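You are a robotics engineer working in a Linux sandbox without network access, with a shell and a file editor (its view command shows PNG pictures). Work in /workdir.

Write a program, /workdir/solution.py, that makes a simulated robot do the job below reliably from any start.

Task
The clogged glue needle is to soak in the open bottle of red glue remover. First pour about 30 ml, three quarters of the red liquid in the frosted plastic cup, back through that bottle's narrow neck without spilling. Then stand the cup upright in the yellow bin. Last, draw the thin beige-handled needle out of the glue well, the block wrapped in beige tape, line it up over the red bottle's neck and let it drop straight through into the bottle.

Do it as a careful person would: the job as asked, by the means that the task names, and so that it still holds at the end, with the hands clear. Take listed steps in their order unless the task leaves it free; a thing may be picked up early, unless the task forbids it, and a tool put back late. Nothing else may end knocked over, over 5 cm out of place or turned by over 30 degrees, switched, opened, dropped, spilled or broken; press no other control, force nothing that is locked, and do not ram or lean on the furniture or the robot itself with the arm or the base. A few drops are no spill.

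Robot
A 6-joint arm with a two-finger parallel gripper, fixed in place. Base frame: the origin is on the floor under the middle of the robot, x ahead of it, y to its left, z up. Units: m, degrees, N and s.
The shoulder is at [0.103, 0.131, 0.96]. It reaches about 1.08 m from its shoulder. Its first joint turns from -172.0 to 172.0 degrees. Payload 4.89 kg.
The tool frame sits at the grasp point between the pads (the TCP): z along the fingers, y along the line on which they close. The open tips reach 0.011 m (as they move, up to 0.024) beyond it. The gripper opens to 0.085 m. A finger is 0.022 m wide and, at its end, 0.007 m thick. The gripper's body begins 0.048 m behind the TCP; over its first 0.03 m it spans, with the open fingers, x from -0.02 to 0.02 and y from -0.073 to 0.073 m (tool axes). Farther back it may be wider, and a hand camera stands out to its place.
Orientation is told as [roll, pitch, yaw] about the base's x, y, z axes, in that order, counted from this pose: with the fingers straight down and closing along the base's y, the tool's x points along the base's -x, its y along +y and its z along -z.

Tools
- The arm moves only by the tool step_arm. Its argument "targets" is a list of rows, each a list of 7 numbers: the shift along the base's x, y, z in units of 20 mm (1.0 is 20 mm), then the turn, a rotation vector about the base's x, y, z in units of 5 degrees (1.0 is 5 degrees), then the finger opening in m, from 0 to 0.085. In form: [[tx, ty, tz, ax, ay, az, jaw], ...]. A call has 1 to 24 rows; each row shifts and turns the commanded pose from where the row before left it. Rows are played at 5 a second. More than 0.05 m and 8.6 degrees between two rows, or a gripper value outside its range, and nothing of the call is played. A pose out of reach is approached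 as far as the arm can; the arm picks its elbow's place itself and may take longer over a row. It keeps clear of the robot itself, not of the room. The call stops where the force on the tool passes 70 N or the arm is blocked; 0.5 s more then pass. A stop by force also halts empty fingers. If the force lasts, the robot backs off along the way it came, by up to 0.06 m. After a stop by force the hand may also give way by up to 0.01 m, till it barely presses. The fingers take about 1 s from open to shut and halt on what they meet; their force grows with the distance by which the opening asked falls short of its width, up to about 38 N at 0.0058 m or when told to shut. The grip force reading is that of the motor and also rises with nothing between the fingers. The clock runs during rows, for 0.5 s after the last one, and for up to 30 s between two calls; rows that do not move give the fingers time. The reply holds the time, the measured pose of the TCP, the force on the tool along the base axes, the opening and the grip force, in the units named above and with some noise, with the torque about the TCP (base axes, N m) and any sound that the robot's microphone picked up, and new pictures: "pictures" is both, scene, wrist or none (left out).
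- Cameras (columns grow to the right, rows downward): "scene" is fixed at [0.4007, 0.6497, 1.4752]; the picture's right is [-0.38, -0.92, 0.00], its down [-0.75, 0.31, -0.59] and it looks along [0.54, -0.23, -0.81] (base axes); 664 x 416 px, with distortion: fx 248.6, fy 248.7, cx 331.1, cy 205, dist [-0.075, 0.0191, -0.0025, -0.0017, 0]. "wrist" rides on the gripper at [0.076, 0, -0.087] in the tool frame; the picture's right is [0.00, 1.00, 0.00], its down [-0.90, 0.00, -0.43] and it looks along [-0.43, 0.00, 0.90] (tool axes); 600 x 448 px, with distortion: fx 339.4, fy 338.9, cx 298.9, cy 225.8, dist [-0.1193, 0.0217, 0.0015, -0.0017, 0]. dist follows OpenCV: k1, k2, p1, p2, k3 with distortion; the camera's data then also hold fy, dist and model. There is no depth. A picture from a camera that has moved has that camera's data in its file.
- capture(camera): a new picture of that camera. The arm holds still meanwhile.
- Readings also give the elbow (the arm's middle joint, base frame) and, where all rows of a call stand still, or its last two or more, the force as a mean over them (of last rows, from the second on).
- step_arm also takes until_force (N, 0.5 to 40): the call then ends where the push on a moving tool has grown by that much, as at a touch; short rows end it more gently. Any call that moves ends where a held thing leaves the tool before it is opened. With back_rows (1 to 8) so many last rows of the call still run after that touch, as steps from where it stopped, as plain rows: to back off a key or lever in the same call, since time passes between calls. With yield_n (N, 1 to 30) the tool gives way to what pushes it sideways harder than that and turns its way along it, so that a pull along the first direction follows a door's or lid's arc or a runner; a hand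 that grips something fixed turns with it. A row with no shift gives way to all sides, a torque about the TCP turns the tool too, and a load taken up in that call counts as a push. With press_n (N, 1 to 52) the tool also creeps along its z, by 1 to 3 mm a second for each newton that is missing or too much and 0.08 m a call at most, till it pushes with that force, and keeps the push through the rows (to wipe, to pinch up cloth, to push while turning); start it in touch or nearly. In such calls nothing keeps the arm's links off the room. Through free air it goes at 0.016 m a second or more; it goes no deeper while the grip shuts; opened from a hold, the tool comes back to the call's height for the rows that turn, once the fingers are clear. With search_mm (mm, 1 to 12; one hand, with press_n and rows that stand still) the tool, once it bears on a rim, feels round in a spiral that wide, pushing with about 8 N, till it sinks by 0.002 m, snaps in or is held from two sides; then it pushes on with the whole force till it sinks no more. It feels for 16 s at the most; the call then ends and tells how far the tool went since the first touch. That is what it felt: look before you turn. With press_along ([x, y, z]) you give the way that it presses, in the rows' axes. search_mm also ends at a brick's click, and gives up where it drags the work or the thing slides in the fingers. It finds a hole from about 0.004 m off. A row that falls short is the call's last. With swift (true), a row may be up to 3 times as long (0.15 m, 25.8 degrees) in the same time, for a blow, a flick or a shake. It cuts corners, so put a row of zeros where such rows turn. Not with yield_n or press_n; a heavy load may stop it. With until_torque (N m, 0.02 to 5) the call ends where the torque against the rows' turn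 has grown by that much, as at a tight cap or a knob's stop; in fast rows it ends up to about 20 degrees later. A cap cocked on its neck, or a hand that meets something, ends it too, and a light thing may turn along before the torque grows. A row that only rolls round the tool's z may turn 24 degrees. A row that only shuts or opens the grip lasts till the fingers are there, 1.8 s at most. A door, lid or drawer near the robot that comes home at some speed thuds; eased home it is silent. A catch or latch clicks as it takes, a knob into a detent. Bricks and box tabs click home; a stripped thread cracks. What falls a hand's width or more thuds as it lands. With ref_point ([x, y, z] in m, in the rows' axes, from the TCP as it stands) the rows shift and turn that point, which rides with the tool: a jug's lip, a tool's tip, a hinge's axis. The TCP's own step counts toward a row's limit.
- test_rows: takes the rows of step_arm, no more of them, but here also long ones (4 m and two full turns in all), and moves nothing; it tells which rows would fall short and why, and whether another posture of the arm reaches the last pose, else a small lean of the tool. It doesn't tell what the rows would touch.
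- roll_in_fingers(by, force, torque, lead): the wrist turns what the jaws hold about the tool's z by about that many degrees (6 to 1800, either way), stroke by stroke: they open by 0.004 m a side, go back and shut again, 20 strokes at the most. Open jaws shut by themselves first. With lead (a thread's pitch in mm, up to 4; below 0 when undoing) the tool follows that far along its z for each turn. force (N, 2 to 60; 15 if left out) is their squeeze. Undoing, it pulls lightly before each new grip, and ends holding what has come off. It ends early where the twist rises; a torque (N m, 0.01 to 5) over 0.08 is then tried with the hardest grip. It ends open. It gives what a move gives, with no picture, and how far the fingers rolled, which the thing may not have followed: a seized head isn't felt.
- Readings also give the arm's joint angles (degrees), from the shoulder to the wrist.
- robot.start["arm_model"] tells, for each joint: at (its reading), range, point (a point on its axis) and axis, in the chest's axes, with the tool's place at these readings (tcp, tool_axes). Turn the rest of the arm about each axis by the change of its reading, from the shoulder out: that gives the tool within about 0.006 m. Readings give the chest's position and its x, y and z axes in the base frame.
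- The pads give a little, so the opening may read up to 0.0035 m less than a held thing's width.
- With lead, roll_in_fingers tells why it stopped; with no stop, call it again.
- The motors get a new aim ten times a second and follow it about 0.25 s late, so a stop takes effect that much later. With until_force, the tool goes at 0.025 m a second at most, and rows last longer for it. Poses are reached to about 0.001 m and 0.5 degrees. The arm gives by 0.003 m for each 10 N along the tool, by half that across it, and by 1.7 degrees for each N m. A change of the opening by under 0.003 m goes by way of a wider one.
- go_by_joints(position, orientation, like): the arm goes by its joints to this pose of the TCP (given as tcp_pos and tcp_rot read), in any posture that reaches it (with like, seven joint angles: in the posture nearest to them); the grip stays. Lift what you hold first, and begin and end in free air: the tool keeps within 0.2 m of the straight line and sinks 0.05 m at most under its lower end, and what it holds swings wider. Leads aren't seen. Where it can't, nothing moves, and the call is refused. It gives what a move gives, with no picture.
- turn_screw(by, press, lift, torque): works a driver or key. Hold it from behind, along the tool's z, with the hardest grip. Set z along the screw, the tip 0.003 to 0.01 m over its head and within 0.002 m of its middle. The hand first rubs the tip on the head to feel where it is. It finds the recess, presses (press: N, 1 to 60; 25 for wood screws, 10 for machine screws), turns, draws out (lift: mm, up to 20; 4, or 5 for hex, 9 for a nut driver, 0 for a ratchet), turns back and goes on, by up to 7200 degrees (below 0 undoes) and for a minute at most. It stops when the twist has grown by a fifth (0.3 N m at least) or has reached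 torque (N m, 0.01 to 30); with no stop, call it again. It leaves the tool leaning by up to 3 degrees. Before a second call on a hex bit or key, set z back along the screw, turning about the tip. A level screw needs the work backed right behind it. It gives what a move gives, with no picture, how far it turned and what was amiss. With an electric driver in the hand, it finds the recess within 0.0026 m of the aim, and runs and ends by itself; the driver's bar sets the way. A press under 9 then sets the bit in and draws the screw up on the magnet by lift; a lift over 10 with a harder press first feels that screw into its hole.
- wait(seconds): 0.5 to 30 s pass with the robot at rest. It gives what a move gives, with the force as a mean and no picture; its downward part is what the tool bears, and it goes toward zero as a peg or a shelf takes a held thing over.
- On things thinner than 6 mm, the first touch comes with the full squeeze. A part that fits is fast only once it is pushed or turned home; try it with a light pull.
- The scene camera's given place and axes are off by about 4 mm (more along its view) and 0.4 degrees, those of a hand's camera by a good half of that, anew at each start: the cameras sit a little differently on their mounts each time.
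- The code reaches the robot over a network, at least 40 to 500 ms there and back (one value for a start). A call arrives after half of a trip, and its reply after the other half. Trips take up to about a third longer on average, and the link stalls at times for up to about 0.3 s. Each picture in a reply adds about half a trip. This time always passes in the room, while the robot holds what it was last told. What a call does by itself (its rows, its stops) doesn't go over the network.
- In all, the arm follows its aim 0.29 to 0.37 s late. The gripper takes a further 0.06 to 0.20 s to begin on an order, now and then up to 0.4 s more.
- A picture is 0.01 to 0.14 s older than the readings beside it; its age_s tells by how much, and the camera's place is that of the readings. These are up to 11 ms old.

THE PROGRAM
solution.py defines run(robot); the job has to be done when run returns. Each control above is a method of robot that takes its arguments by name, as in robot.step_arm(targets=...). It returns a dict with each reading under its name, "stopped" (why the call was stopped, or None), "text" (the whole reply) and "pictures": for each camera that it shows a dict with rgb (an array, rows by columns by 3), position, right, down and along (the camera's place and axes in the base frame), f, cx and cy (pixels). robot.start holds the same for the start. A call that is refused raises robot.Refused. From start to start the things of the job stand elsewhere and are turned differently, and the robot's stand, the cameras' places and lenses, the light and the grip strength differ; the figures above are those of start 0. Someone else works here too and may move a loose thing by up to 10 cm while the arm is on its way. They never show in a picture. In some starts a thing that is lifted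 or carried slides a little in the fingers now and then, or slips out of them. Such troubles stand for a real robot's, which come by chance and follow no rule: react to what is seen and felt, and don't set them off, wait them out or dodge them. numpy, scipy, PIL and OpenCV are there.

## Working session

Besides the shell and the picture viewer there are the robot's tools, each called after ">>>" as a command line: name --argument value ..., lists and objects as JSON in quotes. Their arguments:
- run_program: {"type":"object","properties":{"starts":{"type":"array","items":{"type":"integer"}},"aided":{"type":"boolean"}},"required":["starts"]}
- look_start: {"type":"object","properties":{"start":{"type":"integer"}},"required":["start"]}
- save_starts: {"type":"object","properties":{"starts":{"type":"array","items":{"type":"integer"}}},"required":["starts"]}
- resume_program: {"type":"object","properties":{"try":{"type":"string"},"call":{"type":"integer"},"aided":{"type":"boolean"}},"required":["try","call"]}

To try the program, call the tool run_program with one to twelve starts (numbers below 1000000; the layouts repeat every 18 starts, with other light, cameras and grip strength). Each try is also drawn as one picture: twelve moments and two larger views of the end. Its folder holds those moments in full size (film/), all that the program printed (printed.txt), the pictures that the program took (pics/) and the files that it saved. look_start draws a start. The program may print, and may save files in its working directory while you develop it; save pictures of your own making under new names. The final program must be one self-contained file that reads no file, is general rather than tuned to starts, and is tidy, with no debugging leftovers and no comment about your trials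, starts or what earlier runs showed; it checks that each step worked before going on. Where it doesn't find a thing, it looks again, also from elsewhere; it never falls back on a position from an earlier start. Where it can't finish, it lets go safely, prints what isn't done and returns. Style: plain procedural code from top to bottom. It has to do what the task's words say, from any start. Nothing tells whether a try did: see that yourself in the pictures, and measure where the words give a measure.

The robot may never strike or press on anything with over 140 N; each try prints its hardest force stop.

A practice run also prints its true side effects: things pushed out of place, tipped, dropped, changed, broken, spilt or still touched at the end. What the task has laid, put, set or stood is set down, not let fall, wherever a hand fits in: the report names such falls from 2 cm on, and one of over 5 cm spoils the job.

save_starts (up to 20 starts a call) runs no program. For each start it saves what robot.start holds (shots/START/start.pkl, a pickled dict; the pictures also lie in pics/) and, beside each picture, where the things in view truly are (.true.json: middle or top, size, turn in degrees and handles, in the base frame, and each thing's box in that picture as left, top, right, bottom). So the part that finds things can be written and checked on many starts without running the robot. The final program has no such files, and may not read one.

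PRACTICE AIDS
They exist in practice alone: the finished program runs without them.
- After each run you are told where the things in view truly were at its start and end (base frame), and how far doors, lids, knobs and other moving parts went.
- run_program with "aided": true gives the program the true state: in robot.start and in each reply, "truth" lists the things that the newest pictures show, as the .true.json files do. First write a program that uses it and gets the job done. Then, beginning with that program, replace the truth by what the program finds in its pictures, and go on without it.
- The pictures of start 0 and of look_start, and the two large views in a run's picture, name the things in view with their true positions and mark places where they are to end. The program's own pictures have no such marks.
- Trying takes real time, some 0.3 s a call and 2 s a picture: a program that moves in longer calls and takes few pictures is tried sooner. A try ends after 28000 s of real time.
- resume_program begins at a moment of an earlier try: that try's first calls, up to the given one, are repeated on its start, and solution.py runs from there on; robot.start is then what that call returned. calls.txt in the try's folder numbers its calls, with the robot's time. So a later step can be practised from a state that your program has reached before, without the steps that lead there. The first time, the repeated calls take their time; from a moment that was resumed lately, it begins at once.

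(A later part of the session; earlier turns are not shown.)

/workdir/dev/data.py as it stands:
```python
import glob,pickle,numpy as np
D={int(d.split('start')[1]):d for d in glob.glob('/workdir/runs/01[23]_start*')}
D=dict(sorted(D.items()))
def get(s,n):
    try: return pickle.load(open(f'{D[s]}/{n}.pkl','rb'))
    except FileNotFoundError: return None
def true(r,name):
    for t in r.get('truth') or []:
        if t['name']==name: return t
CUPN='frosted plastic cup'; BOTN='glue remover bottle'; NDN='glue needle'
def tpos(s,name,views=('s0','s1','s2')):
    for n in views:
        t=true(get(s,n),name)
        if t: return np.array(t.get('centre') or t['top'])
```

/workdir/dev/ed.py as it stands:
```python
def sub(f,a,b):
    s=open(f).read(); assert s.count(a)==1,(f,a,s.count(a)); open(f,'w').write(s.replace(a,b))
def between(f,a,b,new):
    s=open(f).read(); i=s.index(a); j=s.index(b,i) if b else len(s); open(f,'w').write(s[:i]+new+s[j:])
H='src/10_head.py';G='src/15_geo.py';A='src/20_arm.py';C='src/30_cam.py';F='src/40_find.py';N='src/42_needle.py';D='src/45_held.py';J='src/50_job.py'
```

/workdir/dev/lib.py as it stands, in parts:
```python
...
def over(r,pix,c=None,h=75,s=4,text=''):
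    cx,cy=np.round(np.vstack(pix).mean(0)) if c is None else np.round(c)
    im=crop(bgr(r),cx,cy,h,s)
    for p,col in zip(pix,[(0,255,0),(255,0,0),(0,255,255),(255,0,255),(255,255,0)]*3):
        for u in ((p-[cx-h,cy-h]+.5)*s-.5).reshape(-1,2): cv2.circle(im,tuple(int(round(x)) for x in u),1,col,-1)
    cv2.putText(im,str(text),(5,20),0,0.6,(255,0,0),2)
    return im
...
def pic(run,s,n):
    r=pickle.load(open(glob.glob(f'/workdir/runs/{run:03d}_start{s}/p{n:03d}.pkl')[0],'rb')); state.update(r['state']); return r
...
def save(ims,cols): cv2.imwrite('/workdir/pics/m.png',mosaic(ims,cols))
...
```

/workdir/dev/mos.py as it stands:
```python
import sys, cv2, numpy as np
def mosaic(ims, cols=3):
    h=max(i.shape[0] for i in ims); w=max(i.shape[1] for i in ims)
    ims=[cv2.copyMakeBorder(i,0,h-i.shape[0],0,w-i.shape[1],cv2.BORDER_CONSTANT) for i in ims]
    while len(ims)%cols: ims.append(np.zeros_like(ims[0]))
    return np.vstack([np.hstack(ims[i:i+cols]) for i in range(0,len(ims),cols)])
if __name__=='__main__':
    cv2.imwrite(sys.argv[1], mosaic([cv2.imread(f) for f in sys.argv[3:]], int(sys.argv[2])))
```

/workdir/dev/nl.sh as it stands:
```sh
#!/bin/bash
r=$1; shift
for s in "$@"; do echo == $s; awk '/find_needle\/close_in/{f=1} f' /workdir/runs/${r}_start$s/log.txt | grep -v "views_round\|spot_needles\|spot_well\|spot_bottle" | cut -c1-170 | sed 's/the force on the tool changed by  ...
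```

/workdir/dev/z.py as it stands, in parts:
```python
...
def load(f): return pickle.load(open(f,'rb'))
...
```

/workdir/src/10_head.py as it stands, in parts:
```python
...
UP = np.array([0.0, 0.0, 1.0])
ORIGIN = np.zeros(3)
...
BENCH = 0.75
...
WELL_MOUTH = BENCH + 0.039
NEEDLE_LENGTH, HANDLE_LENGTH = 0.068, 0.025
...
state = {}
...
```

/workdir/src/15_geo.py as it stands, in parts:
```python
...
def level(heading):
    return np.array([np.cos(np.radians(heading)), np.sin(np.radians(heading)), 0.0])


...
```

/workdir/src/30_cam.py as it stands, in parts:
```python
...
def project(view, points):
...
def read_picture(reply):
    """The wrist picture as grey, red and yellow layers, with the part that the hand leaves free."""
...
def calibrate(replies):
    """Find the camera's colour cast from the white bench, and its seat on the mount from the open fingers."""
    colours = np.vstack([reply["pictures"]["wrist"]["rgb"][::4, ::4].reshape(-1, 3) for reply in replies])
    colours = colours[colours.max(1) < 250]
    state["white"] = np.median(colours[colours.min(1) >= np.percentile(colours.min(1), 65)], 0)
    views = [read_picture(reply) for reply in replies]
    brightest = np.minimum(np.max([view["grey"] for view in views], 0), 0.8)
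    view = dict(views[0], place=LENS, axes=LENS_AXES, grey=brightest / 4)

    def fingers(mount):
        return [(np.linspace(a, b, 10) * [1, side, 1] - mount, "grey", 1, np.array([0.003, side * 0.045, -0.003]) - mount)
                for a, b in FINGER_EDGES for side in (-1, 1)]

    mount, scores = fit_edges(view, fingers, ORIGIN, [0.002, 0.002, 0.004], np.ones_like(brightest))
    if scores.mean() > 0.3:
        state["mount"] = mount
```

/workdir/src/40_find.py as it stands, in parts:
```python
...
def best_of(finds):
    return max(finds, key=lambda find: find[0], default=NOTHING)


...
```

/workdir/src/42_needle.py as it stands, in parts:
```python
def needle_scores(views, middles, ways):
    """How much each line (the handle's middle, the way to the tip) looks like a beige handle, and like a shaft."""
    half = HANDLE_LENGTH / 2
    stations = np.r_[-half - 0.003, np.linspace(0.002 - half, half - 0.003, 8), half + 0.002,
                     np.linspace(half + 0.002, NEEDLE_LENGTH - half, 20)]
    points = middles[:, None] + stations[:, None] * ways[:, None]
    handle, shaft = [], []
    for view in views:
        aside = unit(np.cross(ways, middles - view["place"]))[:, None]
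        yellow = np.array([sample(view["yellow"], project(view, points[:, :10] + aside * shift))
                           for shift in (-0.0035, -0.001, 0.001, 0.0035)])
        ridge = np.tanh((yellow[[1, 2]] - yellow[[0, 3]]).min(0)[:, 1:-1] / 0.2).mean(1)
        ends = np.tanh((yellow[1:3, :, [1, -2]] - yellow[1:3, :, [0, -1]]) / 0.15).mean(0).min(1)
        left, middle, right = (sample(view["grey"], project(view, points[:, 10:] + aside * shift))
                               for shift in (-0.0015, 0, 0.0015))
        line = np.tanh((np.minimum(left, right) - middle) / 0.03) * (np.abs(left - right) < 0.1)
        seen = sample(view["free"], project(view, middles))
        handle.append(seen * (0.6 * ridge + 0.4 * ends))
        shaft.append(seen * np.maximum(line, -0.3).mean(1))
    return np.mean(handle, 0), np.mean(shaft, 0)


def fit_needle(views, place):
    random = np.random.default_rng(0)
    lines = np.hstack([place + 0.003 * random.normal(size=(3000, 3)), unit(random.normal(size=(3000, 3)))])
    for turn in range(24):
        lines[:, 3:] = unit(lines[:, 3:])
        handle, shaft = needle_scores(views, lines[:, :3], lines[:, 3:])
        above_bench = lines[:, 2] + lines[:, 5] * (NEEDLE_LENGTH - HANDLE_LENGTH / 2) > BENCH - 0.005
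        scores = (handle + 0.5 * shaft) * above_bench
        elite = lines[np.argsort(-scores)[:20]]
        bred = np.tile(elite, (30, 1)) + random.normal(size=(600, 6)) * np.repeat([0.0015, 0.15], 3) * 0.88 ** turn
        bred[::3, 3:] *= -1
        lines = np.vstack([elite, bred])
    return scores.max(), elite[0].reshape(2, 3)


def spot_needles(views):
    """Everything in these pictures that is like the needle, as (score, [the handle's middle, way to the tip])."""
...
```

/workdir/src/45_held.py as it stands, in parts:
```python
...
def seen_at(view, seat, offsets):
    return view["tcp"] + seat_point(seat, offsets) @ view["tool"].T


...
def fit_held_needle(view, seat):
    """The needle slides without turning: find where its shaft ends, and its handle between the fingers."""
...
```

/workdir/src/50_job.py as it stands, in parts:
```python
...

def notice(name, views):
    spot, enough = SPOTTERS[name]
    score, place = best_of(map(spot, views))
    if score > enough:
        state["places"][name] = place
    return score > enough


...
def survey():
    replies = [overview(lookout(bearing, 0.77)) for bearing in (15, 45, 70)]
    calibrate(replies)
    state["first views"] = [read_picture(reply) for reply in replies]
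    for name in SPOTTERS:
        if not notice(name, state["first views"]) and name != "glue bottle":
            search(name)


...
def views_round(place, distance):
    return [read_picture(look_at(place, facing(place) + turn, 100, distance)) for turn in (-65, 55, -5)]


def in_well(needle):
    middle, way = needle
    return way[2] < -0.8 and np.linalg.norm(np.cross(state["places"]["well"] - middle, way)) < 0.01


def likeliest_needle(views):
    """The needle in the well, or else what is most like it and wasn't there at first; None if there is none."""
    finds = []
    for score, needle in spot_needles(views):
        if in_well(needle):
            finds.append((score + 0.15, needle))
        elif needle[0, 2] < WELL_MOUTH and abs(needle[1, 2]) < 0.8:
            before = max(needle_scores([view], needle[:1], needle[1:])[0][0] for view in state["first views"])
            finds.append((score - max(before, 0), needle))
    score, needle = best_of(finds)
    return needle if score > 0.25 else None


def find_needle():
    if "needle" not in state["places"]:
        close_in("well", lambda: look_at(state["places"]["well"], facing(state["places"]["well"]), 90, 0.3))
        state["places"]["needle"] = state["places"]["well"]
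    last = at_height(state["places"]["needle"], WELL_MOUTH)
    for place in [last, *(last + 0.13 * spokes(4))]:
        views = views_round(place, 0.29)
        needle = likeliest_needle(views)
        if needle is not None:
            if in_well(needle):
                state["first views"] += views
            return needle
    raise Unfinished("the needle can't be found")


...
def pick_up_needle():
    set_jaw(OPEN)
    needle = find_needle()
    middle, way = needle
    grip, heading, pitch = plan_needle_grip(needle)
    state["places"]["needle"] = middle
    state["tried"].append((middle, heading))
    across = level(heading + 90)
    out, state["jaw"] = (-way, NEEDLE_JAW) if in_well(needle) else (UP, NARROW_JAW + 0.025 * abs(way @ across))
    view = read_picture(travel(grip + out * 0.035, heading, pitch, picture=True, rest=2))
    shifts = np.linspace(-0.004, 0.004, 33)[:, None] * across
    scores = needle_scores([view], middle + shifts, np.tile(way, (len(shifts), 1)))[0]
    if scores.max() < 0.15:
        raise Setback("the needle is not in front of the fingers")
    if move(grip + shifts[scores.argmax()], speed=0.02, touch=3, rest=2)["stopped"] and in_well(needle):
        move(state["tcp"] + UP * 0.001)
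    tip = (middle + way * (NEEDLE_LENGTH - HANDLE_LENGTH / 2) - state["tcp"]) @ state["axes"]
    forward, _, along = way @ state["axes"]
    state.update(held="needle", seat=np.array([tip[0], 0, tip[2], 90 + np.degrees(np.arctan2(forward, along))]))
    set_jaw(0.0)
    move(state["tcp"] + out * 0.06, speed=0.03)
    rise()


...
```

>>> run_program --starts '[18,19,20,21,22,23]'

```text
start 18: the program ran to its end; ended at 229 s after 76 calls; force stops 0; side effects: none; picture: runs/021_start18/film.png
truly, at the start (base frame, m): frosted plastic cup middle [0.497, 0.6, 0.793], turned -27.0 degrees; glue remover bottle middle [0.569, 0.781, 0.816], turned -6.0 degrees; glue needle middle [0.583, 0.52, 0.788], turned -44.0 degrees; steel tweezers middle [0.523, 0.367, 0.757], turned 123.0 degrees; tweezer arm middle [0.517, 0.364, 0.757], turned to -0.0 degrees (shut 0.0, open 6.0); hook dish middle [0.583, 0.424, 0.757], turned -45.0 degrees; hatch dish middle [0.711, 0.329, 0.757], turned -45.0 degrees
truly, at the end (base frame, m): frosted plastic cup middle [0.828, 0.197, 0.797], turned -105.0 degrees; glue remover bottle middle [0.569, 0.781, 0.816], turned -6.0 degrees; lid middle [0.69, 0.617, 0.868], turned 115.0 degrees; lid middle [0.636, 0.849, 0.758], turned -45.0 degrees; glue bottle middle [0.69, 0.617, 0.811], turned 115.0 degrees; taped glue well middle [0.585, 0.514, 0.769], turned -45.0 degrees; tank hull middle [0.315, 0.734, 0.759], turned 35.0 degrees; spare wheel middle [0.658, 0.542, 0.751], turned -45.0 degrees; black dipping cap middle [0.531, 0.493, 0.754], turned -45.0 degrees; spare wheel middle [0.692, 0.543, 0.753], turned -45.0 degrees; hatch cover middle [0.675, 0.52, 0.752], turned -5.0 degrees; hatch cover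 middle [0.688, 0.52, 0.755], turned 25.0 degrees; domed cream lid middle [0.76, 0.56, 0.779], turned -45.0 degrees; spare wheel middle [0.689, 0.52, 0.753], turned -45.0 degrees; wheel dish middle [0.697, 0.515, 0.757], turned -45.0 degrees; armour plate middle [0.711, 0.526, 0.752], turned -5.0 degrees
truly, parts that move: tweezer arm turns from 0 (shut) to 6 (open) degrees: -0 at the start, -0 to -0 on the way, -0 at the end; counting scale tare button slides from 0 (shut) to 2 (open) mm: -0 at the start, -0 to -0 on the way, -0 at the end
About 11 ml are left in the cup; 10 should be.
Done.

start 19: the program ran to its end; ended at 219 s after 78 calls; force stops 0; side effects: none; picture: runs/021_start19/film.png
truly, at the start (base frame, m): frosted plastic cup middle [0.543, 0.652, 0.793], turned 138.0 degrees; glue remover bottle middle [0.742, 0.697, 0.816], turned -67.0 degrees; glue needle middle [0.583, 0.52, 0.788], turned -44.0 degrees; tank hull middle [0.437, 0.462, 0.762], turned -58.0 degrees; tweezer arm middle [0.517, 0.364, 0.757], turned to -0.0 degrees (shut 0.0, open 6.0); steel tweezers middle [0.523, 0.367, 0.757], turned 123.0 degrees; black dipping cap middle [0.531, 0.493, 0.754], turned -45.0 degrees; hook dish middle [0.583, 0.424, 0.757], turned -45.0 degrees; taped glue well middle [0.585, 0.514, 0.769], turned -45.0 degrees; lid middle [0.69, 0.617, 0.868], turned 115.0 degrees
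truly, at the end (base frame, m): frosted plastic cup middle [0.856, 0.18, 0.797], turned -5.0 degrees; glue remover bottle middle [0.742, 0.697, 0.816], turned -67.0 degrees; lid middle [0.69, 0.617, 0.868], turned 115.0 degrees; glue bottle middle [0.69, 0.617, 0.811], turned 115.0 degrees; domed cream lid middle [0.76, 0.56, 0.779], turned -45.0 degrees; hand cream pot middle [0.76, 0.56, 0.759], turned -45.0 degrees; bag of spare wheels middle [0.806, 0.619, 0.754]; spare wheel middle [0.692, 0.543, 0.753], turned -45.0 degrees; hair tie middle [0.761, 0.558, 0.752]; armour plate middle [0.711, 0.526, 0.752], turned -5.0 degrees; rolled tape stub middle [0.728, 0.523, 0.754], turned -42.0 degrees; wheel dish middle [0.697, 0.515, 0.757], turned -45.0 degrees; hatch cover middle [0.716, 0.516, 0.752], turned -45.0 degrees; armour plate middle [0.724, 0.515, 0.752], turned -25.0 degrees; stowage box middle [0.725, 0.505, 0.753], turned 80.0 degrees; hatch cover middle [0.726, 0.497, 0.752], turned -45.0 degrees
truly, parts that move: tweezer arm turns from 0 (shut) to 6 (open) degrees: -0 at the start, -0 to -0 on the way, -0 at the end
About 11 ml are left in the cup; 10 should be.
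Done.

start 20: the program ran to its end; ended at 239 s after 78 calls; force stops 0; side effects: none; picture: runs/021_start20/film.png
truly, at the start (base frame, m): frosted plastic cup middle [0.42, 0.758, 0.793], turned -1.0 degrees; glue remover bottle middle [0.327, 0.582, 0.816], turned -80.0 degrees; glue needle middle [0.512, 0.52, 0.788], turned -44.0 degrees
truly, at the end (base frame, m): frosted plastic cup middle [0.775, 0.159, 0.797], turned 164.0 degrees; glue remover bottle middle [0.327, 0.582, 0.816], turned -80.0 degrees; tank hull middle [0.366, 0.463, 0.762], turned -58.0 degrees; armour plate middle [0.394, 0.547, 0.751], turned 5.0 degrees; black dipping cap middle [0.46, 0.493, 0.754], turned -45.0 degrees; taped glue well middle [0.514, 0.514, 0.769], turned -45.0 degrees; tank hull middle [0.244, 0.734, 0.759], turned 35.0 degrees; tweezer arm middle [0.446, 0.364, 0.757], turned to -0.0 degrees (shut 0.0, open 6.0); steel tweezers middle [0.452, 0.368, 0.757], turned 123.0 degrees; hook dish middle [0.512, 0.424, 0.757], turned -45.0 degrees; lid middle [0.619, 0.617, 0.868], turned 115.0 degrees; spare wheel middle [0.587, 0.542, 0.751], turned -45.0 degrees; glue bottle middle [0.619, 0.617, 0.811], turned 115.0 degrees; hatch cover middle [0.588, 0.487, 0.751], turned 15.0 degrees; hatch cover middle [0.6, 0.507, 0.752], turned -45.0 degrees; hatch cover middle [0.604, 0.52, 0.752], turned -5.0 degrees
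truly, parts that move: tweezer arm turns from 0 (shut) to 6 (open) degrees: -0 at the start, -0 to -0 on the way, -0 at the end
About 8 ml are left in the cup; 10 should be.
Done.

start 21: the program ran to its end; ended at 227 s after 77 calls; force stops 0; side effects: none; picture: runs/021_start21/film.png
truly, at the start (base frame, m): frosted plastic cup middle [0.366, 0.604, 0.793], turned 112.0 degrees; glue remover bottle middle [0.344, 0.834, 0.816], turned -163.0 degrees; glue needle middle [0.512, 0.52, 0.788], turned -44.0 degrees; steel tweezers middle [0.453, 0.367, 0.757], turned 123.0 degrees; tweezer arm middle [0.446, 0.364, 0.757], turned to -0.0 degrees (shut 0.0, open 6.0); hook dish middle [0.512, 0.424, 0.757], turned -45.0 degrees; lid middle [0.619, 0.617, 0.868], turned 115.0 degrees; plate dish middle [0.611, 0.422, 0.757], turned -45.0 degrees; hatch dish middle [0.641, 0.329, 0.757], turned -45.0 degrees; black dipping cap middle [0.46, 0.493, 0.754], turned -45.0 degrees; taped glue well middle [0.514, 0.514, 0.769], turned -45.0 degrees; tank hull middle [0.366, 0.462, 0.762], turned -58.0 degrees; wheel dish middle [0.627, 0.515, 0.757], turned -45.0 degrees; spare wheel middle [0.587, 0.542, 0.751], turned -45.0 degrees
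truly, at the end (base frame, m): frosted plastic cup middle [0.906, 0.22, 0.797], turned -167.0 degrees; glue remover bottle middle [0.344, 0.834, 0.816], turned -163.0 degrees; tank hull middle [0.244, 0.734, 0.759], turned 35.0 degrees; lid middle [0.566, 0.849, 0.758], turned -45.0 degrees; taped glue well middle [0.514, 0.514, 0.769], turned -45.0 degrees; tank hull middle [0.366, 0.462, 0.762], turned -58.0 degrees; black dipping cap middle [0.46, 0.493, 0.754], turned -45.0 degrees
truly, parts that move: tweezer arm turns from 0 (shut) to 6 (open) degrees: -0 at the start, -0 to -0 on the way, -0 at the end; dial turns from 0 (shut) to 355 (open) degrees: 0 at the start, 0 to 0 on the way, 0 at the end; counting scale tare button slides from 0 (shut) to 2 (open) mm: -0 at the start, -0 to -0 on the way, -0 at the end
About 12 ml are left in the cup; 10 should be.
Done.

start 22: the program ran to its end; ended at 711 s after 258 calls; force stops 0; side effects: flap was pushed out of place; flap was dropped, not set down; picture: runs/021_start22/film.png
truly, at the start (base frame, m): frosted plastic cup middle [0.394, 0.763, 0.793], turned 0.0 degrees; glue remover bottle middle [0.57, 0.74, 0.816], turned -131.0 degrees; glue needle middle [0.512, 0.52, 0.788], turned -44.0 degrees
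truly, at the end (base frame, m): frosted plastic cup middle [0.842, 0.257, 0.797], turned 37.0 degrees; glue remover bottle middle [0.57, 0.74, 0.816], turned -131.0 degrees; lid middle [0.619, 0.617, 0.868], turned 115.0 degrees; mud flap middle [0.733, 0.46, 0.754], turned -12.0 degrees; taped flap dish middle [0.737, 0.463, 0.756], turned -45.0 degrees; mud flap middle [0.72, 0.479, 0.754], turned -121.0 degrees; mud flap middle [0.718, 0.456, 0.752], turned -19.0 degrees; mud flap middle [0.734, 0.457, 0.752], turned 166.0 degrees; mud flap middle [0.732, 0.466, 0.752], turned -14.0 degrees; mud flap middle [0.744, 0.467, 0.752], turned -118.0 degrees; mud flap middle [0.732, 0.482, 0.752], turned -9.0 degrees; mud flap middle [0.756, 0.466, 0.752], turned 156.0 degrees; domed cream lid middle [0.689, 0.56, 0.779], turned -45.0 degrees; spare wheel middle [0.764, 0.448, 0.753], turned -45.0 degrees; hatch cover middle [0.749, 0.493, 0.752], turned -45.0 degrees; mud flap middle [0.716, 0.516, 0.751], turned 139.0 degrees
truly, parts that move: tweezer arm turns from 0 (shut) to 6 (open) degrees: -0 at the start, -0 to -0 on the way, -0 at the end; counting scale tare button slides from 0 (shut) to 2 (open) mm: -0 at the start, -0 to -0 on the way, -0 at the end
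About 8 ml are left in the cup; 10 should be.
Trying again: the needle missed the bottle.
Trying again: the needle is not in front of the fingers.
Trying again: the needle is not in the fingers.
Trying again: the needle is not in the fingers.
Trying again: the needle is not in the fingers.
Trying again: the needle is not in the fingers.
Trying again: the needle is not in the fingers.
Trying again: the needle is not in front of the fingers.
Trying again: the needle is not in the fingers.
Trying again: the needle is not in the fingers.
Trying again: stopped in row 4: the held thing left the tool; the commanded pose is now the measured one.
Trying again: the needle is not in the fingers.
Stopped: it failed each time. Not done: drop the needle into the bottle.

start 23: the program ran to its end; ended at 225 s after 77 calls; force stops 0; side effects: none; picture: runs/021_start23/film.png
truly, at the start (base frame, m): frosted plastic cup middle [0.292, 0.813, 0.793], turned 26.0 degrees; glue remover bottle middle [0.249, 0.602, 0.816], turned 139.0 degrees; glue needle middle [0.441, 0.52, 0.788], turned -44.0 degrees
truly, at the end (base frame, m): frosted plastic cup middle [0.721, 0.224, 0.797], turned -176.0 degrees; glue remover bottle middle [0.249, 0.602, 0.816], turned 139.0 degrees; tank hull middle [0.295, 0.463, 0.762], turned -58.0 degrees; armour plate middle [0.323, 0.547, 0.751], turned 5.0 degrees; black dipping cap middle [0.389, 0.493, 0.754], turned -45.0 degrees; tank hull middle [0.173, 0.734, 0.759], turned 35.0 degrees; taped glue well middle [0.441, 0.514, 0.769], turned -45.0 degrees; tweezer arm middle [0.375, 0.364, 0.757], turned to -0.0 degrees (shut 0.0, open 6.0); lid middle [0.548, 0.617, 0.868], turned 115.0 degrees; hook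 dish middle [0.441, 0.424, 0.757], turned -45.0 degrees; steel tweezers middle [0.382, 0.368, 0.757], turned 123.0 degrees; spare wheel middle [0.516, 0.542, 0.751], turned -45.0 degrees; glue bottle middle [0.548, 0.617, 0.811], turned 115.0 degrees; hatch cover middle [0.517, 0.487, 0.751], turned 15.0 degrees; hatch cover middle [0.529, 0.507, 0.752], turned -45.0 degrees; hatch cover middle [0.534, 0.52, 0.752], turned -5.0 degrees
truly, parts that move: tweezer arm turns from 0 (shut) to 6 (open) degrees: -0 at the start, -0 to -0 on the way, -0 at the end; dial turns from 0 (shut) to 355 (open) degrees: 0 at the start, 0 to 0 on the way, 0 at the end; counting scale tare button slides from 0 (shut) to 2 (open) mm: -0 at the start, -0 to -0 on the way, -0 at the end
About 10 ml are left in the cup; 10 should be.
Done.
```

```bash
cd /workdir && dev/nl.sh 021 22 | head -24; cd dev; cat > t_n5.py <<'E'
from lib import *
import os
# collect every views_round triple with candidates
out=[]
for d in sorted(glob.glob('/workdir/runs/01[478]_start*')+glob.glob('/workdir/runs/02[0-9]_start*')):
    fs=sorted(glob.glob(d+'/p*.pkl')); trip=[]; first=[]
    for f in fs:
        r=pickle.load(open(f,'rb'))
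        if r['who'][-1]=='views_round':
            trip.append(f)
            if len(trip)==3: out.append(trip); trip=[]
        else: trip=[]
cache=pickle.load(open('/tmp/trip.pkl','rb')) if os.path.exists('/tmp/trip.pkl') else {}
for t in out:
    if t[0] in cache: continue
    rs=[pickle.load(open(f,'rb')) for f in t]; state.update(rs[0]['state']); vs=[read_picture(r) for r in rs]
    cache[t[0]]=(t,[(q,n,in_well(n)) for q,n in spot_needles(vs)])
pickle.dump(cache,open('/tmp/trip.pkl','wb')); print(len(cache))
E
time python3 t_n5.py
```

```text
== 22
 likeliest_needle [ 0.5145 0.5247 0.808 -0.1159 -0.2028 -0.9723]
p35 call 60 t177.2 pick_up_needle h240 p106.5 w0.0203
p36 call 65 t194.6 close_in/look_at_bottle h230 p115.0 w0.0036
 fit_held_needle 0.84 [ 0.0333 0. 0.0535 119.9995]
p37 call 67 t199.1 line_up_needle/aim_needle h230 p120.0 w0.0036
 neck 0.74 [0.5698 0.7389 0.8832]
 fit_held_needle 0.87 [ 0.0333 0. 0.0535 119.9995]
p38 call 68 t200.9 line_up_needle/aim_needle h230 p120.0 w0.0036
 neck 0.73 [0.5698 0.7389 0.8833]
 fit_held_needle 0.87 [ 0.0333 0. 0.0535 119.9995]
p39 call 70 t206.1 set_jaw h230 p120.0 w0.0199
 fit_held_needle 0.02 [ 0.039 0. 0.0634 119.9995]
 likeliest_needle [ 0.6445 0.5362 0.7629 -0.4925 0.5264 0.6931]
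 likeliest_needle [ 0.6453 0.5351 0.7619 -0.4784 0.5465 0.6874]
p46 call 89 t259.1 pick_up_needle h310 p110.0 w0.011
 likeliest_needle None
 likeliest_needle None
 likeliest_needle [ 0.7529 0.4954 0.7511 -0.4739 0.4407 0.7623]
p56 call 124 t349.6 pick_up_needle h135 p90.0 w0.0116
 call 125 352.3 stopped in row 9: force a None [0.7517, 0.4952, 0.7871] [0.6, -0.4, -0.2]
 likeliest_needle [ 0.7272 0.4806 0.752 0.8635 0.5038 -0.0224]
p60 call 140 t389.3 pick_up_needle h210 p80.0 w0.0109
 call 141 392.5 stopped in row 12: force None [0.7266, 0.4796, 0.7788] [-0.7, 0.0, 2.0]
128
real	3m57.418s
user	3m55.996s
sys	0m0.759s
```

```bash
cd /workdir/dev; cat > t_n6.py <<'E'
from lib import *
cache=pickle.load(open('/tmp/trip.pkl','rb'))
rows=[]
for k,(t,finds) in cache.items():
    rs=[pickle.load(open(f,'rb')) for f in t]; state.update(rs[0]['state']); vs=[read_picture(r) for r in rs]
    tr=[x for r in rs for x in r.get('truth',[]) if x['name']=='glue needle']
    seen=[]
    for q,n,w in sorted(finds,key=lambda f:-f[0]):
        if any(np.linalg.norm(n[0]-m)<.01 for m in seen): continue
        seen.append(n[0])
        true=None if 'truth' not in rs[0] else bool(tr and np.linalg.norm(np.array(tr[-1]['centre'])-n[0]-n[1]*.0215)<.012)
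        hs=np.array([needle_scores([v],n[:1],n[1:]) for v in vs])[:,:,0]
        rows.append(dict(t=t,q=q,n=n,w=w,true=true,h=hs[:,0],s=hs[:,1]))
    if tr and not any(r['true'] for r in rows if r['t'] is t): print('MISSED',k,tr[-1])
pickle.dump(rows,open('/tmp/rows.pkl','wb'))
def show(r): print(r['t'][0][14:-4],f"{r['q']:.2f}",r['true'],r['n'].ravel().round(3),r['h'].round(2),r['s'].round(2))
W=[r for r in rows if r['w']]; print('well',len(W),np.percentile([r['q'] for r in W],[0,10,50,100]),np.percentile([r['s'].mean() for r in W],[0,10,50,100]))
T=[r for r in rows if not r['w'] and r['true']]; print('true',len(T))
for r in sorted(T,key=lambda r:r['q'])[:10]: show(r)
print('others')
for r in sorted([r for r in rows if not r['w'] and not r['true'] and r['q']<0.85],key=lambda r:-r['q'])[:26]: show(r)
E
time python3 t_n6.py
```

```text
MISSED /workdir/runs/018_start2/p029.pkl {'name': 'glue needle', 'centre': [0.278, 0.579, 0.753], 'size': [0.004, 0.004, 0.068], 'yaw': 155.0, 'tilt': 92, 'foot_top_z': [0.749, 0.757]}
MISSED /workdir/runs/018_start2/p032.pkl {'name': 'glue needle', 'centre': [0.278, 0.579, 0.753], 'size': [0.004, 0.004, 0.068], 'yaw': 155.0, 'tilt': 92, 'foot_top_z': [0.749, 0.757]}
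well 40 [0.4673 0.5291 0.6728 0.8222] [0.0795 0.1006 0.1299 0.3217]
true 42
018_start2/p035 0.57 True [ 0.291  0.593  0.756 -0.462 -0.881  0.097] [0.51 0.   0.29] [0.93 0.   0.88]
017_start1/p009 0.58 True [ 0.604  0.569  0.758 -0.377 -0.846  0.376] [0.45 0.41 0.38] [0.2  0.47 0.36]
018_start1/p017 0.59 True [ 0.619  0.58   0.752 -0.494 -0.869  0.037] [0.29 0.32 0.38] [0.62 0.41 0.52]
018_start1/p022 0.61 True [ 0.676  0.679  0.755 -0.955  0.269  0.126] [0.43 0.06 0.38] [0.98 0.74 0.2 ]
018_start1/p034 0.66 True [ 0.677  0.748  0.754 -0.858  0.472  0.202] [0.53 0.22 0.41] [ 0.98  0.7  -0.05]
017_start6/p009 0.67 True [ 0.538  0.655  0.75  -0.28  -0.959  0.039] [0.45 0.39 0.38] [0.51 0.56 0.49]
017_start5/p009 0.73 True [ 0.336  0.628  0.75  -0.308 -0.95   0.051] [0.   0.53 0.68] [0.   0.98 0.99]
018_start6/p017 0.74 True [ 0.547  0.654  0.75  -0.418 -0.908  0.039] [0.46 0.39 0.46] [0.62 0.65 0.56]
018_start1/p030 0.80 True [ 0.675  0.683  0.755 -0.916  0.394  0.068] [0.46 0.07 0.51] [0.98 0.83 0.91]
018_start1/p026 0.80 True [ 0.675  0.68   0.755 -0.936  0.349  0.043] [0.48 0.03 0.51] [0.95 0.89 0.91]
others
020_start6/p017 0.84 None [ 0.568  0.635  0.751 -0.562 -0.827  0.025] [0.44 0.52 0.48] [0.82 0.69 0.63]
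020_start8/p017 0.78 None [ 0.505  0.547  0.748 -0.302 -0.952  0.044] [0.58 0.49 0.47] [0.51 0.6  0.5 ]
020_start14/p017 0.77 None [ 0.54   0.581  0.751 -0.342 -0.939  0.034] [0.49 0.51 0.47] [0.61 0.47 0.63]
020_start2/p022 0.74 None [ 0.422  0.725  0.749 -0.423  0.904 -0.058] [0.   0.58 0.72] [0.   0.84 0.99]
021_start22/p077 0.71 None [ 0.717  0.516  0.75   0.153 -0.475  0.867] [0.55 0.5  0.57] [-0.06  0.98  0.11]
021_start22/p085 0.68 None [ 0.717  0.516  0.751  0.179 -0.483  0.857] [0.47 0.52 0.57] [-0.12  0.99  0.12]
021_start22/p081 0.68 None [ 0.717  0.516  0.751  0.18  -0.479  0.859] [0.48 0.44 0.61] [-0.12  1.    0.16]
021_start22/p065 0.68 None [ 0.717  0.516  0.75   0.124 -0.486  0.865] [0.49 0.49 0.55] [-0.14  1.    0.16]
020_start8/p038 0.68 None [ 0.602  0.926  0.749 -0.721 -0.692  0.042] [0.65 0.   0.41] [0.99 0.   0.94]
021_start22/p073 0.67 None [ 0.717  0.516  0.75   0.027 -0.498  0.867] [0.5  0.51 0.45] [-0.11  0.96  0.27]
021_start22/p032 0.66 None [ 0.753  0.496  0.75  -0.722  0.03   0.691] [0.41 0.58 0.57] [ 0.95 -0.18  0.08]
021_start22/p061 0.66 None [ 0.717  0.516  0.749  0.043 -0.442  0.896] [0.52 0.51 0.52] [-0.14  0.84  0.15]
017_start0/p005 0.64 False [ 0.825  0.496  0.749 -0.758 -0.098  0.645] [0.54 0.55 0.44] [ 0.05 -0.29  0.99]
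014_start0/p015 0.63 None [ 0.825  0.496  0.748 -0.742 -0.066  0.667] [0.54 0.51 0.41] [ 0.13 -0.29  1.  ]
018_start0/p013 0.62 False [ 0.825  0.496  0.749 -0.742 -0.092  0.664] [0.53 0.56 0.38] [ 0.06 -0.28  0.99]
018_start13/p017 0.62 False [ 0.789  0.532  0.749 -0.741 -0.066  0.669] [0.55 0.54 0.42] [-0.01 -0.29  1.  ]
021_start22/p047 0.61 None [ 0.753  0.495  0.751 -0.537  0.158  0.829] [0.51 0.22 0.68] [ 0.95 -0.09 -0.04]
021_start22/p069 0.61 None [ 0.715  0.515  0.754  0.01  -0.442  0.897] [0.58 0.39 0.47] [-0.08  0.67  0.16]
021_start22/p053 0.59 None [ 0.753  0.495  0.751 -0.474  0.441  0.762] [0.51 0.   0.74] [0.94 0.   0.11]
021_start22/p065 0.58 None [ 0.75   0.493  0.751 -0.236 -0.176  0.956] [0.66 0.55 0.51] [ 0.02 -0.13  0.16]
021_start22/p073 0.58 None [ 0.749  0.493  0.752 -0.215 -0.196  0.957] [0.59 0.58 0.64] [-0.01 -0.07 -0.05]
021_start23/p032 0.58 None [ 0.681  0.495  0.752 -0.721 -0.095  0.686] [0.48 0.46 0.36] [ 0.16 -0.29  1.  ]
021_start22/p032 0.58 None [ 0.724  0.487  0.752 -0.725 -0.067  0.685] [0.38 0.25 0.48] [ 0.41 -0.14  0.97]
018_start13/p030 0.58 False [ 0.466  0.752  0.775 -0.8    0.292 -0.525] [-0.11  0.77  0.07] [0.28 0.99 0.74]
018_start13/p013 0.58 False [ 0.79   0.532  0.748 -0.736 -0.082  0.672] [0.47 0.47 0.42] [ 0.01 -0.28  0.99]
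017_start0/p009 0.57 False [ 0.826  0.496  0.748 -0.738 -0.05   0.673] [0.43 0.54 0.39] [ 0.01 -0.29  1.  ]
real	0m3.888s
user	0m3.411s
sys	0m0.514s
```

```bash
cd /workdir && python3 - <<'E'
exec(open('dev/ed.py').read())
sub(N,'return np.mean(handle, 0), np.mean(shaft, 0)','return np.mean(handle, 0), np.median(shaft, 0)')
sub(N,'''        above_bench = lines[:, 2] + lines[:, 5] * (NEEDLE_LENGTH - HANDLE_LENGTH / 2) > BENCH - 0.005
        scores = (handle + 0.5 * shaft) * above_bench
''','''        tip_heights = lines[:, 2] + lines[:, 5] * (NEEDLE_LENGTH - HANDLE_LENGTH / 2)
        scores = (handle + 0.5 * shaft) * (tip_heights > BENCH - 0.005) * (tip_heights < WELL_MOUTH)
''')
E
cd dev; rm /tmp/trip.pkl; python3 t_n5.py; cat > t_n6.py <<'E'
from lib import *
cache=pickle.load(open('/tmp/trip.pkl','rb'))
rows=[]
for k,(t,finds) in cache.items():
    rs=[pickle.load(open(f,'rb')) for f in t]; state.update(rs[0]['state']); vs=[read_picture(r) for r in rs]
    tr=[x for r in rs for x in r.get('truth',[]) if x['name']=='glue needle']
    seen=[]
    for q,n,w in sorted(finds,key=lambda f:-f[0]):
        if any(np.linalg.norm(n[0]-m)<.01 for m in seen): continue
        seen.append(n[0])
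        true=None if 'truth' not in rs[0] else bool(tr and np.linalg.norm(np.array(tr[-1]['centre'])-n[0]-n[1]*.0215)<.012)
        if '/020_' in k: true=len(seen)==1 and q>.6 and not w and n[1,2]<.45
        hs=np.array([needle_scores([v],n[:1],n[1:]) for v in vs])[:,:,0]
        rows.append(dict(t=t,q=q,n=n,w=w,true=true,h=hs[:,0],s=hs[:,1]))
    if tr and not any(r['true'] for r in rows if r['t'] is t): print('MISSED',k)
pickle.dump(rows,open('/tmp/rows.pkl','wb'))
def show(r): print(r['t'][0][14:-4],f"{r['q']:.2f}",r['n'].ravel().round(3),r['h'].round(2),r['s'].round(2))
W=[r for r in rows if r['w']]; print('well',len(W),np.percentile([r['q'] for r in W],[0,10,50,100]))
key=lambda r:min(np.median(r['h']),np.median(r['s']))
T=[r for r in rows if not r['w'] and r['true']]; print('true',len(T))
for r in sorted(T,key=key)[:8]: show(r)
print('others')
for r in sorted([r for r in rows if not r['w'] and not r['true']],key=key)[::-1][:14]: show(r)
E
python3 t_n6.py
```

```text
128
MISSED /workdir/runs/018_start2/p029.pkl
MISSED /workdir/runs/018_start2/p032.pkl
well 40 [0.4609 0.5417 0.6909 0.855 ]
true 54
018_start8/p021 0.66 [ 0.492  0.54   0.77   0.327 -0.85  -0.414] [ 0.6  -0.07  0.2 ] [ 0.83 -0.06  0.86]
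018_start1/p017 0.62 [ 0.62   0.58   0.751 -0.512 -0.851  0.116] [0.29 0.22 0.44] [0.61 0.12 0.6 ]
018_start2/p035 0.70 [ 0.291  0.595  0.755 -0.458 -0.884  0.095] [0.5 0.  0.3] [0.88 0.   0.88]
018_start1/p022 0.68 [ 0.675  0.678  0.757 -0.956  0.281  0.085] [0.41 0.08 0.31] [0.9  0.83 0.09]
017_start6/p009 0.68 [ 0.538  0.655  0.75  -0.281 -0.959  0.024] [0.45 0.4  0.39] [0.53 0.53 0.43]
020_start8/p038 0.83 [ 0.602  0.926  0.749 -0.723 -0.691  0.029] [0.64 0.   0.41] [0.99 0.   0.96]
017_start1/p009 0.66 [ 0.604  0.569  0.758 -0.374 -0.823  0.427] [0.47 0.43 0.39] [-0.17  0.46  0.46]
018_start1/p034 0.85 [ 0.677  0.748  0.754 -0.86   0.502  0.086] [0.47 0.24 0.43] [ 0.94 -0.22  0.93]
others
021_start22/p032 0.72 [ 0.755  0.497  0.749 -0.705 -0.054  0.707] [0.28 0.65 0.45] [ 0.51 -0.19  0.51]
014_start0/p015 0.67 [ 0.828  0.497  0.746 -0.747 -0.043  0.664] [0.35 0.56 0.46] [ 0.44 -0.27  0.43]
018_start13/p017 0.63 [ 0.791  0.533  0.747 -0.74  -0.037  0.671] [0.3  0.54 0.45] [ 0.41 -0.27  0.44]
018_start0/p017 0.56 [ 0.827  0.497  0.747 -0.769 -0.045  0.637] [0.2  0.47 0.4 ] [ 0.41 -0.3   0.42]
018_start13/p013 0.59 [ 0.789  0.532  0.749 -0.716 -0.032  0.698] [0.47 0.3  0.4 ] [ 0.4  -0.27  0.48]
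018_start2/p013 0.56 [ 0.756  0.498  0.749 -0.762 -0.104  0.639] [0.14 0.51 0.38] [ 0.42 -0.25  0.45]
017_start4/p005 0.59 [ 0.753  0.497  0.75  -0.731 -0.016  0.683] [0.37 0.41 0.35] [ 0.43 -0.26  0.44]
021_start20/p032 0.54 [ 0.756  0.496  0.746 -0.716 -0.039  0.697] [0.2  0.5  0.37] [ 0.37 -0.26  0.37]
018_start4/p013 0.53 [ 0.756  0.499  0.747 -0.751 -0.075  0.656] [0.17 0.42 0.36] [ 0.43 -0.3   0.44]
020_start13/p017 0.55 [ 0.79   0.532  0.748 -0.723 -0.024  0.691] [0.39 0.26 0.35] [ 0.43 -0.23  0.43]
017_start0/p009 0.55 [ 0.827  0.497  0.747 -0.761 -0.032  0.647] [0.2  0.52 0.4 ] [ 0.36 -0.29  0.35]
020_start2/p017 0.51 [ 0.755  0.497  0.75  -0.772 -0.071  0.632] [0.17 0.39 0.46] [ 0.37 -0.29  0.35]
020_start2/p013 0.55 [ 0.756  0.498  0.749 -0.749 -0.085  0.657] [0.19 0.54 0.35] [ 0.39 -0.27  0.48]
018_start2/p017 0.55 [ 0.757  0.498  0.748 -0.744 -0.087  0.662] [0.1  0.54 0.35] [ 0.45 -0.28  0.45]
```

```bash
cd /workdir && python3 - <<'E'
exec(open('dev/ed.py').read())
sub(N,'''        tip_heights = lines[:, 2] + lines[:, 5] * (NEEDLE_LENGTH - HANDLE_LENGTH / 2)
        scores = (handle + 0.5 * shaft) * (tip_heights > BENCH - 0.005) * (tip_heights < WELL_MOUTH)
''','''        end, tip = lines[:, 2] + np.outer([0, NEEDLE_LENGTH], lines[:, 5]) - lines[:, 5] * HANDLE_LENGTH / 2
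        at_rest = (np.minimum(end, tip) > BENCH - 0.005) & (tip < WELL_MOUTH) & (lines[:, 5] < 0.5)
        scores = (handle + 0.5 * shaft) * at_rest
''')
E
cd dev; rm /tmp/trip.pkl; python3 t_n5.py; python3 t_n6.py
```

```text
128
MISSED /workdir/runs/018_start2/p029.pkl
MISSED /workdir/runs/018_start2/p032.pkl
well 40 [0.4609 0.5417 0.6909 0.855 ]
true 54
018_start8/p021 0.66 [ 0.492  0.54   0.77   0.327 -0.85  -0.414] [ 0.6  -0.07  0.2 ] [ 0.83 -0.06  0.86]
018_start1/p017 0.61 [ 0.62   0.58   0.751 -0.51  -0.853  0.112] [0.28 0.25 0.43] [0.59 0.09 0.59]
018_start2/p035 0.70 [ 0.291  0.593  0.756 -0.475 -0.876  0.077] [0.5 0.  0.3] [0.88 0.   0.88]
018_start1/p022 0.69 [ 0.676  0.679  0.755 -0.958  0.261  0.117] [0.35 0.08 0.35] [0.95 0.86 0.16]
017_start6/p009 0.68 [ 0.538  0.655  0.75  -0.282 -0.959  0.034] [0.46 0.4  0.38] [0.53 0.53 0.43]
020_start8/p038 0.83 [ 0.602  0.926  0.749 -0.723 -0.69   0.029] [0.64 0.   0.4 ] [0.99 0.   0.96]
018_start1/p034 0.85 [ 0.677  0.748  0.753 -0.852  0.521  0.052] [0.48 0.24 0.42] [ 0.96 -0.3   0.94]
017_start1/p009 0.66 [ 0.604  0.569  0.758 -0.375 -0.824  0.426] [0.46 0.42 0.41] [-0.18  0.46  0.45]
others
018_start6/p021 0.41 [ 0.668  0.602  0.756 -0.199  0.97  -0.141] [0.27 0.11 0.27] [0.38 0.38 0.25]
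018_start6/p025 0.42 [ 0.667  0.601  0.759 -0.163  0.967 -0.198] [0.25 0.08 0.29] [0.42 0.43 0.22]
018_start15/p017 0.38 [ 0.632  0.487  0.755 -0.888 -0.46   0.01 ] [0.26 0.22 0.29] [0.25 0.04 0.25]
018_start8/p021 0.47 [ 0.623  0.488  0.753 -0.74   0.663  0.115] [0.31 0.36 0.41] [ 0.23 -0.14  0.25]
018_start9/p021 0.37 [ 0.634  0.559  0.753 -0.886 -0.462 -0.025] [0.23 0.22 0.31] [0.23 0.19 0.23]
017_start5/p005 0.34 [ 0.585  0.521  0.768 -0.79  -0.6    0.121] [0.23 0.23 0.22] [ 0.23  0.23 -0.04]
018_start13/p025 0.36 [ 0.705  0.565  0.752 -0.311  0.95   0.004] [0.23 0.38 0.1 ] [ 0.26 -0.08  0.24]
017_start8/p005 0.35 [ 0.68   0.449  0.752  0.755 -0.63   0.182] [0.26 0.23 0.23] [0.22 0.   0.24]
018_start2/p021 0.38 [ 0.67   0.529  0.751 -0.19   0.976 -0.111] [0.22 0.25 0.07] [ 0.39  0.41 -0.04]
018_start13/p021 0.35 [ 0.692  0.563  0.765 -0.783 -0.608  0.128] [0.28 0.2  0.23] [ 0.22  0.22 -0.09]
020_start2/p026 0.66 [ 0.431  0.629  0.771 -0.285  0.845 -0.453] [ 0.21 -0.01  0.55] [0.81 0.11 0.84]
018_start6/p013 0.34 [ 0.672  0.603  0.75  -0.276  0.961 -0.016] [0.21 0.24 0.17] [ 0.28  0.27 -0.06]
017_start4/p005 0.33 [0.656 0.524 0.765 0.968 0.249 0.026] [0.21 0.2  0.24] [-0.02  0.23  0.22]
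020_start13/p021 0.34 [ 0.704  0.565  0.754 -0.351  0.935  0.057] [0.21 0.34 0.09] [ 0.3  -0.1   0.25]
```

```bash
cd /workdir/dev; python3 - <<'E'
import pickle,numpy as np
np.set_printoptions(suppress=True)
rows=pickle.load(open('/tmp/rows.pkl','rb'))
by={}
for r in rows: by.setdefault(r['t'][0],[]).append(r)
tops=[];fal=[]
for k,rs in by.items():
    has=any(r['true'] or r['w'] for r in rs)
    if has:
        top=rs[0]; 
        if not(top['true'] or top['w']): print('top not true',k,top['q'],[round(r['q'],2) for r in rs if r['w'] or r['true']])
        if top['true'] and not top['w']: tops.append((round(top['q'],2),round(top['n'][0,2],3)))
        ref=[r for r in rs if r['true'] or r['w']][0]
    for r in rs:
        if not has or np.linalg.norm(r['n'][0]-ref['n'][0])>.05: fal.append((round(r['q'],2),round(float(np.median(r['s'])),2),k[14:]))
print(sorted(tops)[:8],max(t[1] for t in tops)); print(sorted(fal)[::-1][:10])
E
```

```text
[(np.float32(0.61), np.float64(0.751)), (np.float32(0.66), np.float64(0.758)), (np.float32(0.68), np.float64(0.75)), (np.float32(0.69), np.float64(0.755)), (np.float32(0.7), np.float64(0.756)), (np.float32(0.76), np.float64(0.75)), (np.float32(0.8), np.float64(0.751)), (np.float32(0.81), np.float64(0.749))] 0.758
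[(np.float32(0.54), -0.08, '021_start22/p047.pkl'), (np.float32(0.53), 0.08, '021_start22/p047.pkl'), (np.float32(0.53), -0.08, '021_start22/p065.pkl'), (np.float32(0.5), 0.15, '017_start8/p005.pkl'), (np.float32(0.5), -0.07, '021_start22/p057.pkl'), (np.float32(0.48), 0.2, '020_start8/p013.pkl'), (np.float32(0.48), -0.08, '021_start22/p061.pkl'), (np.float32(0.48), -0.08, '021_start22/p050.pkl'), (np.float32(0.47), 0.23, '018_start8/p021.pkl'), (np.float32(0.47), 0.19, '020_start8/p017.pkl')]
```

```bash
cd /workdir && python3 - <<'E'
exec(open('dev/ed.py').read())
between(J,'def likeliest_needle','def find_needle','''def likeliest_needle(views):
    """The needle in the well, or else lying about with both handle and shaft plain to see; or None."""
    finds = []
    for score, needle in spot_needles(views):
        shaft = needle_scores(views, needle[:1], needle[1:])[1][0]
        loose = score > 0.55 and shaft > 0.33 and needle[0, 2] < WELL_MOUTH
        if loose or (in_well(needle) and score > 0.25):
            finds.append((score + 0.3 * in_well(needle), needle))
    return best_of(finds)[1]


''')
sub(J,'''            if in_well(needle):
                state["first views"] += views
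''','')
sub(J,'''        views = views_round(place, 0.29)
        needle = likeliest_needle(views)
''','''        needle = likeliest_needle(views_round(place, 0.29))
''')
sub(J,'''    state["first views"] = [read_picture(reply) for reply in replies]''','''    views = [read_picture(reply) for reply in replies]''')
sub(J,'notice(name, state["first views"])','notice(name, views)')
E
cd dev; cat > t_n7.py <<'E'
from lib import *
import re
res=[];held=[]
for d in sorted(glob.glob('/workdir/runs/01[478]_start*')+glob.glob('/workdir/runs/02[0-9]_start*')):
    n=None
    for l in open(d+'/log.txt'):
        if 'likeliest_needle [' in l: n=np.array(l.split('[')[1].split(']')[0].split(),float).reshape(2,3)
        if l[0]=='p': p=l.split()
        if 'fit_held_needle' in l and 'set_jaw' not in p[4] and 'look_at' not in p[4]: held.append((float(l.split()[1]),d[14:],p[0]))
        if l[0]=='p' and l.split()[4].endswith('pick_up_needle'):
            r=pickle.load(open(d+'/p%03d.pkl'%int(l.split()[0][1:]),'rb')); state.update(r['state']); v=read_picture(r)
            sh=np.linspace(-.004,.004,33)[:,None]*level(state['heading']+90)
            h,s=needle_scores([v],n[0]+sh,np.tile(n[1],(33,1)))
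            res.append((bool(in_well(n)),'021_start22' in d,round(float(h.max()),2),round(float(s.max()),2),float(h.argmax()-16)/4))
print('well',[r[2:] for r in sorted(res) if r[0]][:8],'shifts',np.percentile([r[4] for r in res if r[0]],[0,50,100]))
print('loose',[r[2:] for r in sorted(res) if not r[0] and not r[1]])
print('false',[r[2:] for r in sorted(res) if not r[0] and r[1]])
print(sorted(held)[:10])
E
python3 t_n7.py
```

```text
well [(0.48, 0.16, -0.75), (0.48, 0.31, -0.25), (0.54, 0.14, -0.5), (0.59, 0.17, -0.25), (0.62, 0.23, -0.5), (0.64, 0.22, -0.5), (0.67, 0.31, -0.25), (0.68, 0.19, 0.25)] shifts [-1.   -0.25  0.5 ]
loose [(-0.0, -0.01, 4.0), (0.0, -0.0, 3.75), (0.01, 0.02, 4.0), (0.36, 0.35, 0.0), (0.45, 0.43, -2.0), (0.48, 0.15, 0.25), (0.52, 0.52, -0.5), (0.58, 0.18, -0.75), (0.64, 0.42, -0.75), (0.64, 0.43, -0.75), (0.64, 0.52, -0.75), (0.65, 0.32, -0.75), (0.66, 0.33, -1.0), (0.66, 0.35, -0.5), (0.7, 0.56, 0.75), (0.72, 0.13, -0.75), (0.72, 0.38, -0.75), (0.76, 0.13, 0.25), (0.76, 0.4, 0.75), (0.76, 0.88, 0.5), (0.76, 0.92, 0.5), (0.77, 0.41, -0.5), (0.77, 0.56, -0.5), (0.79, 1.0, 0.75), (0.81, 0.59, 0.0), (0.81, 1.0, 0.75), (0.82, 0.62, 0.25), (0.82, 0.79, -0.25), (0.82, 0.97, 0.0), (0.82, 1.0, 0.75), (0.83, 0.5, -0.75), (0.83, 0.53, -0.25), (0.84, 0.29, -0.5), (0.84, 0.47, -1.0), (0.85, 1.0, -0.5), (0.86, 0.49, -0.25), (0.86, 1.0, 1.0), (0.87, 0.17, 0.25), (0.89, 0.63, -0.5)]
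false [(-0.03, 0.07, 0.5), (-0.02, 0.03, -4.0), (0.23, 0.08, 1.75), (0.25, 0.01, -2.0), (0.27, 0.01, 3.0), (0.27, 0.07, 1.0), (0.33, 0.03, -0.75), (0.34, -0.04, -0.25), (0.35, -0.06, -1.75), (0.37, -0.06, -2.25)]
[(0.45, '014_start5', 'p20'), (0.45, '014_start5', 'p21'), (0.48, '014_start5', 'p23'), (0.57, '014_start5', 'p22'), (0.57, '021_start23', 'p38'), (0.58, '018_start8', 'p32'), (0.64, '021_start23', 'p37'), (0.72, '018_start15', 'p23'), (0.75, '014_start17', 'p21'), (0.75, '018_start15', 'p22')]
```

```bash
cd /workdir && python3 - <<'E'
exec(open('dev/ed.py').read())
sub(J,'''    scores = needle_scores([view], middle + shifts, np.tile(way, (len(shifts), 1)))[0]
    if scores.max() < 0.15:''','''    handle, shaft = needle_scores([view], middle + shifts, np.tile(way, (len(shifts), 1)))
    if handle.max() + shaft.max() < 0.38:''')
sub(J,'shifts[scores.argmax()]','shifts[handle.argmax()]')
E
cd dev; cat > t_h.py <<'E'
from lib import *
ims=[]
for run,s,n in [(14,5,19),(14,5,20),(14,5,21),(21,23,36),(21,23,37),(21,23,38),(21,22,38),(21,22,39)]:
    r=pic(run,s,n); v=read_picture(r); q,seat=fit_held_needle(v,state['seat'])
    ims.append(over(r,[project(v,seen_at(v,seat,np.array([ORIGIN,UP*NEEDLE_LENGTH])+[0,.003,0]))],c=(300,300),h=110,s=2,text=f'{s} {n} {q:.2f}'))
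    print(s,n,round(q,2),seat)
save(ims,4)
E
python3 t_h.py
```

```text
5 19 0.5 [  0.0343   0.       0.0483 119.9996]
5 20 0.45 [  0.034    0.       0.0496 119.9996]
5 21 0.45 [  0.034    0.       0.0496 119.9996]
23 36 0.69 [  0.0321   0.       0.0525 120.0009]
23 37 0.64 [  0.033    0.       0.0491 120.0009]
23 38 0.57 [  0.0332   0.       0.0484 120.0009]
22 38 0.87 [  0.0333   0.       0.0535 119.9995]
22 39 0.02 [  0.039    0.       0.0634 119.9995]
```

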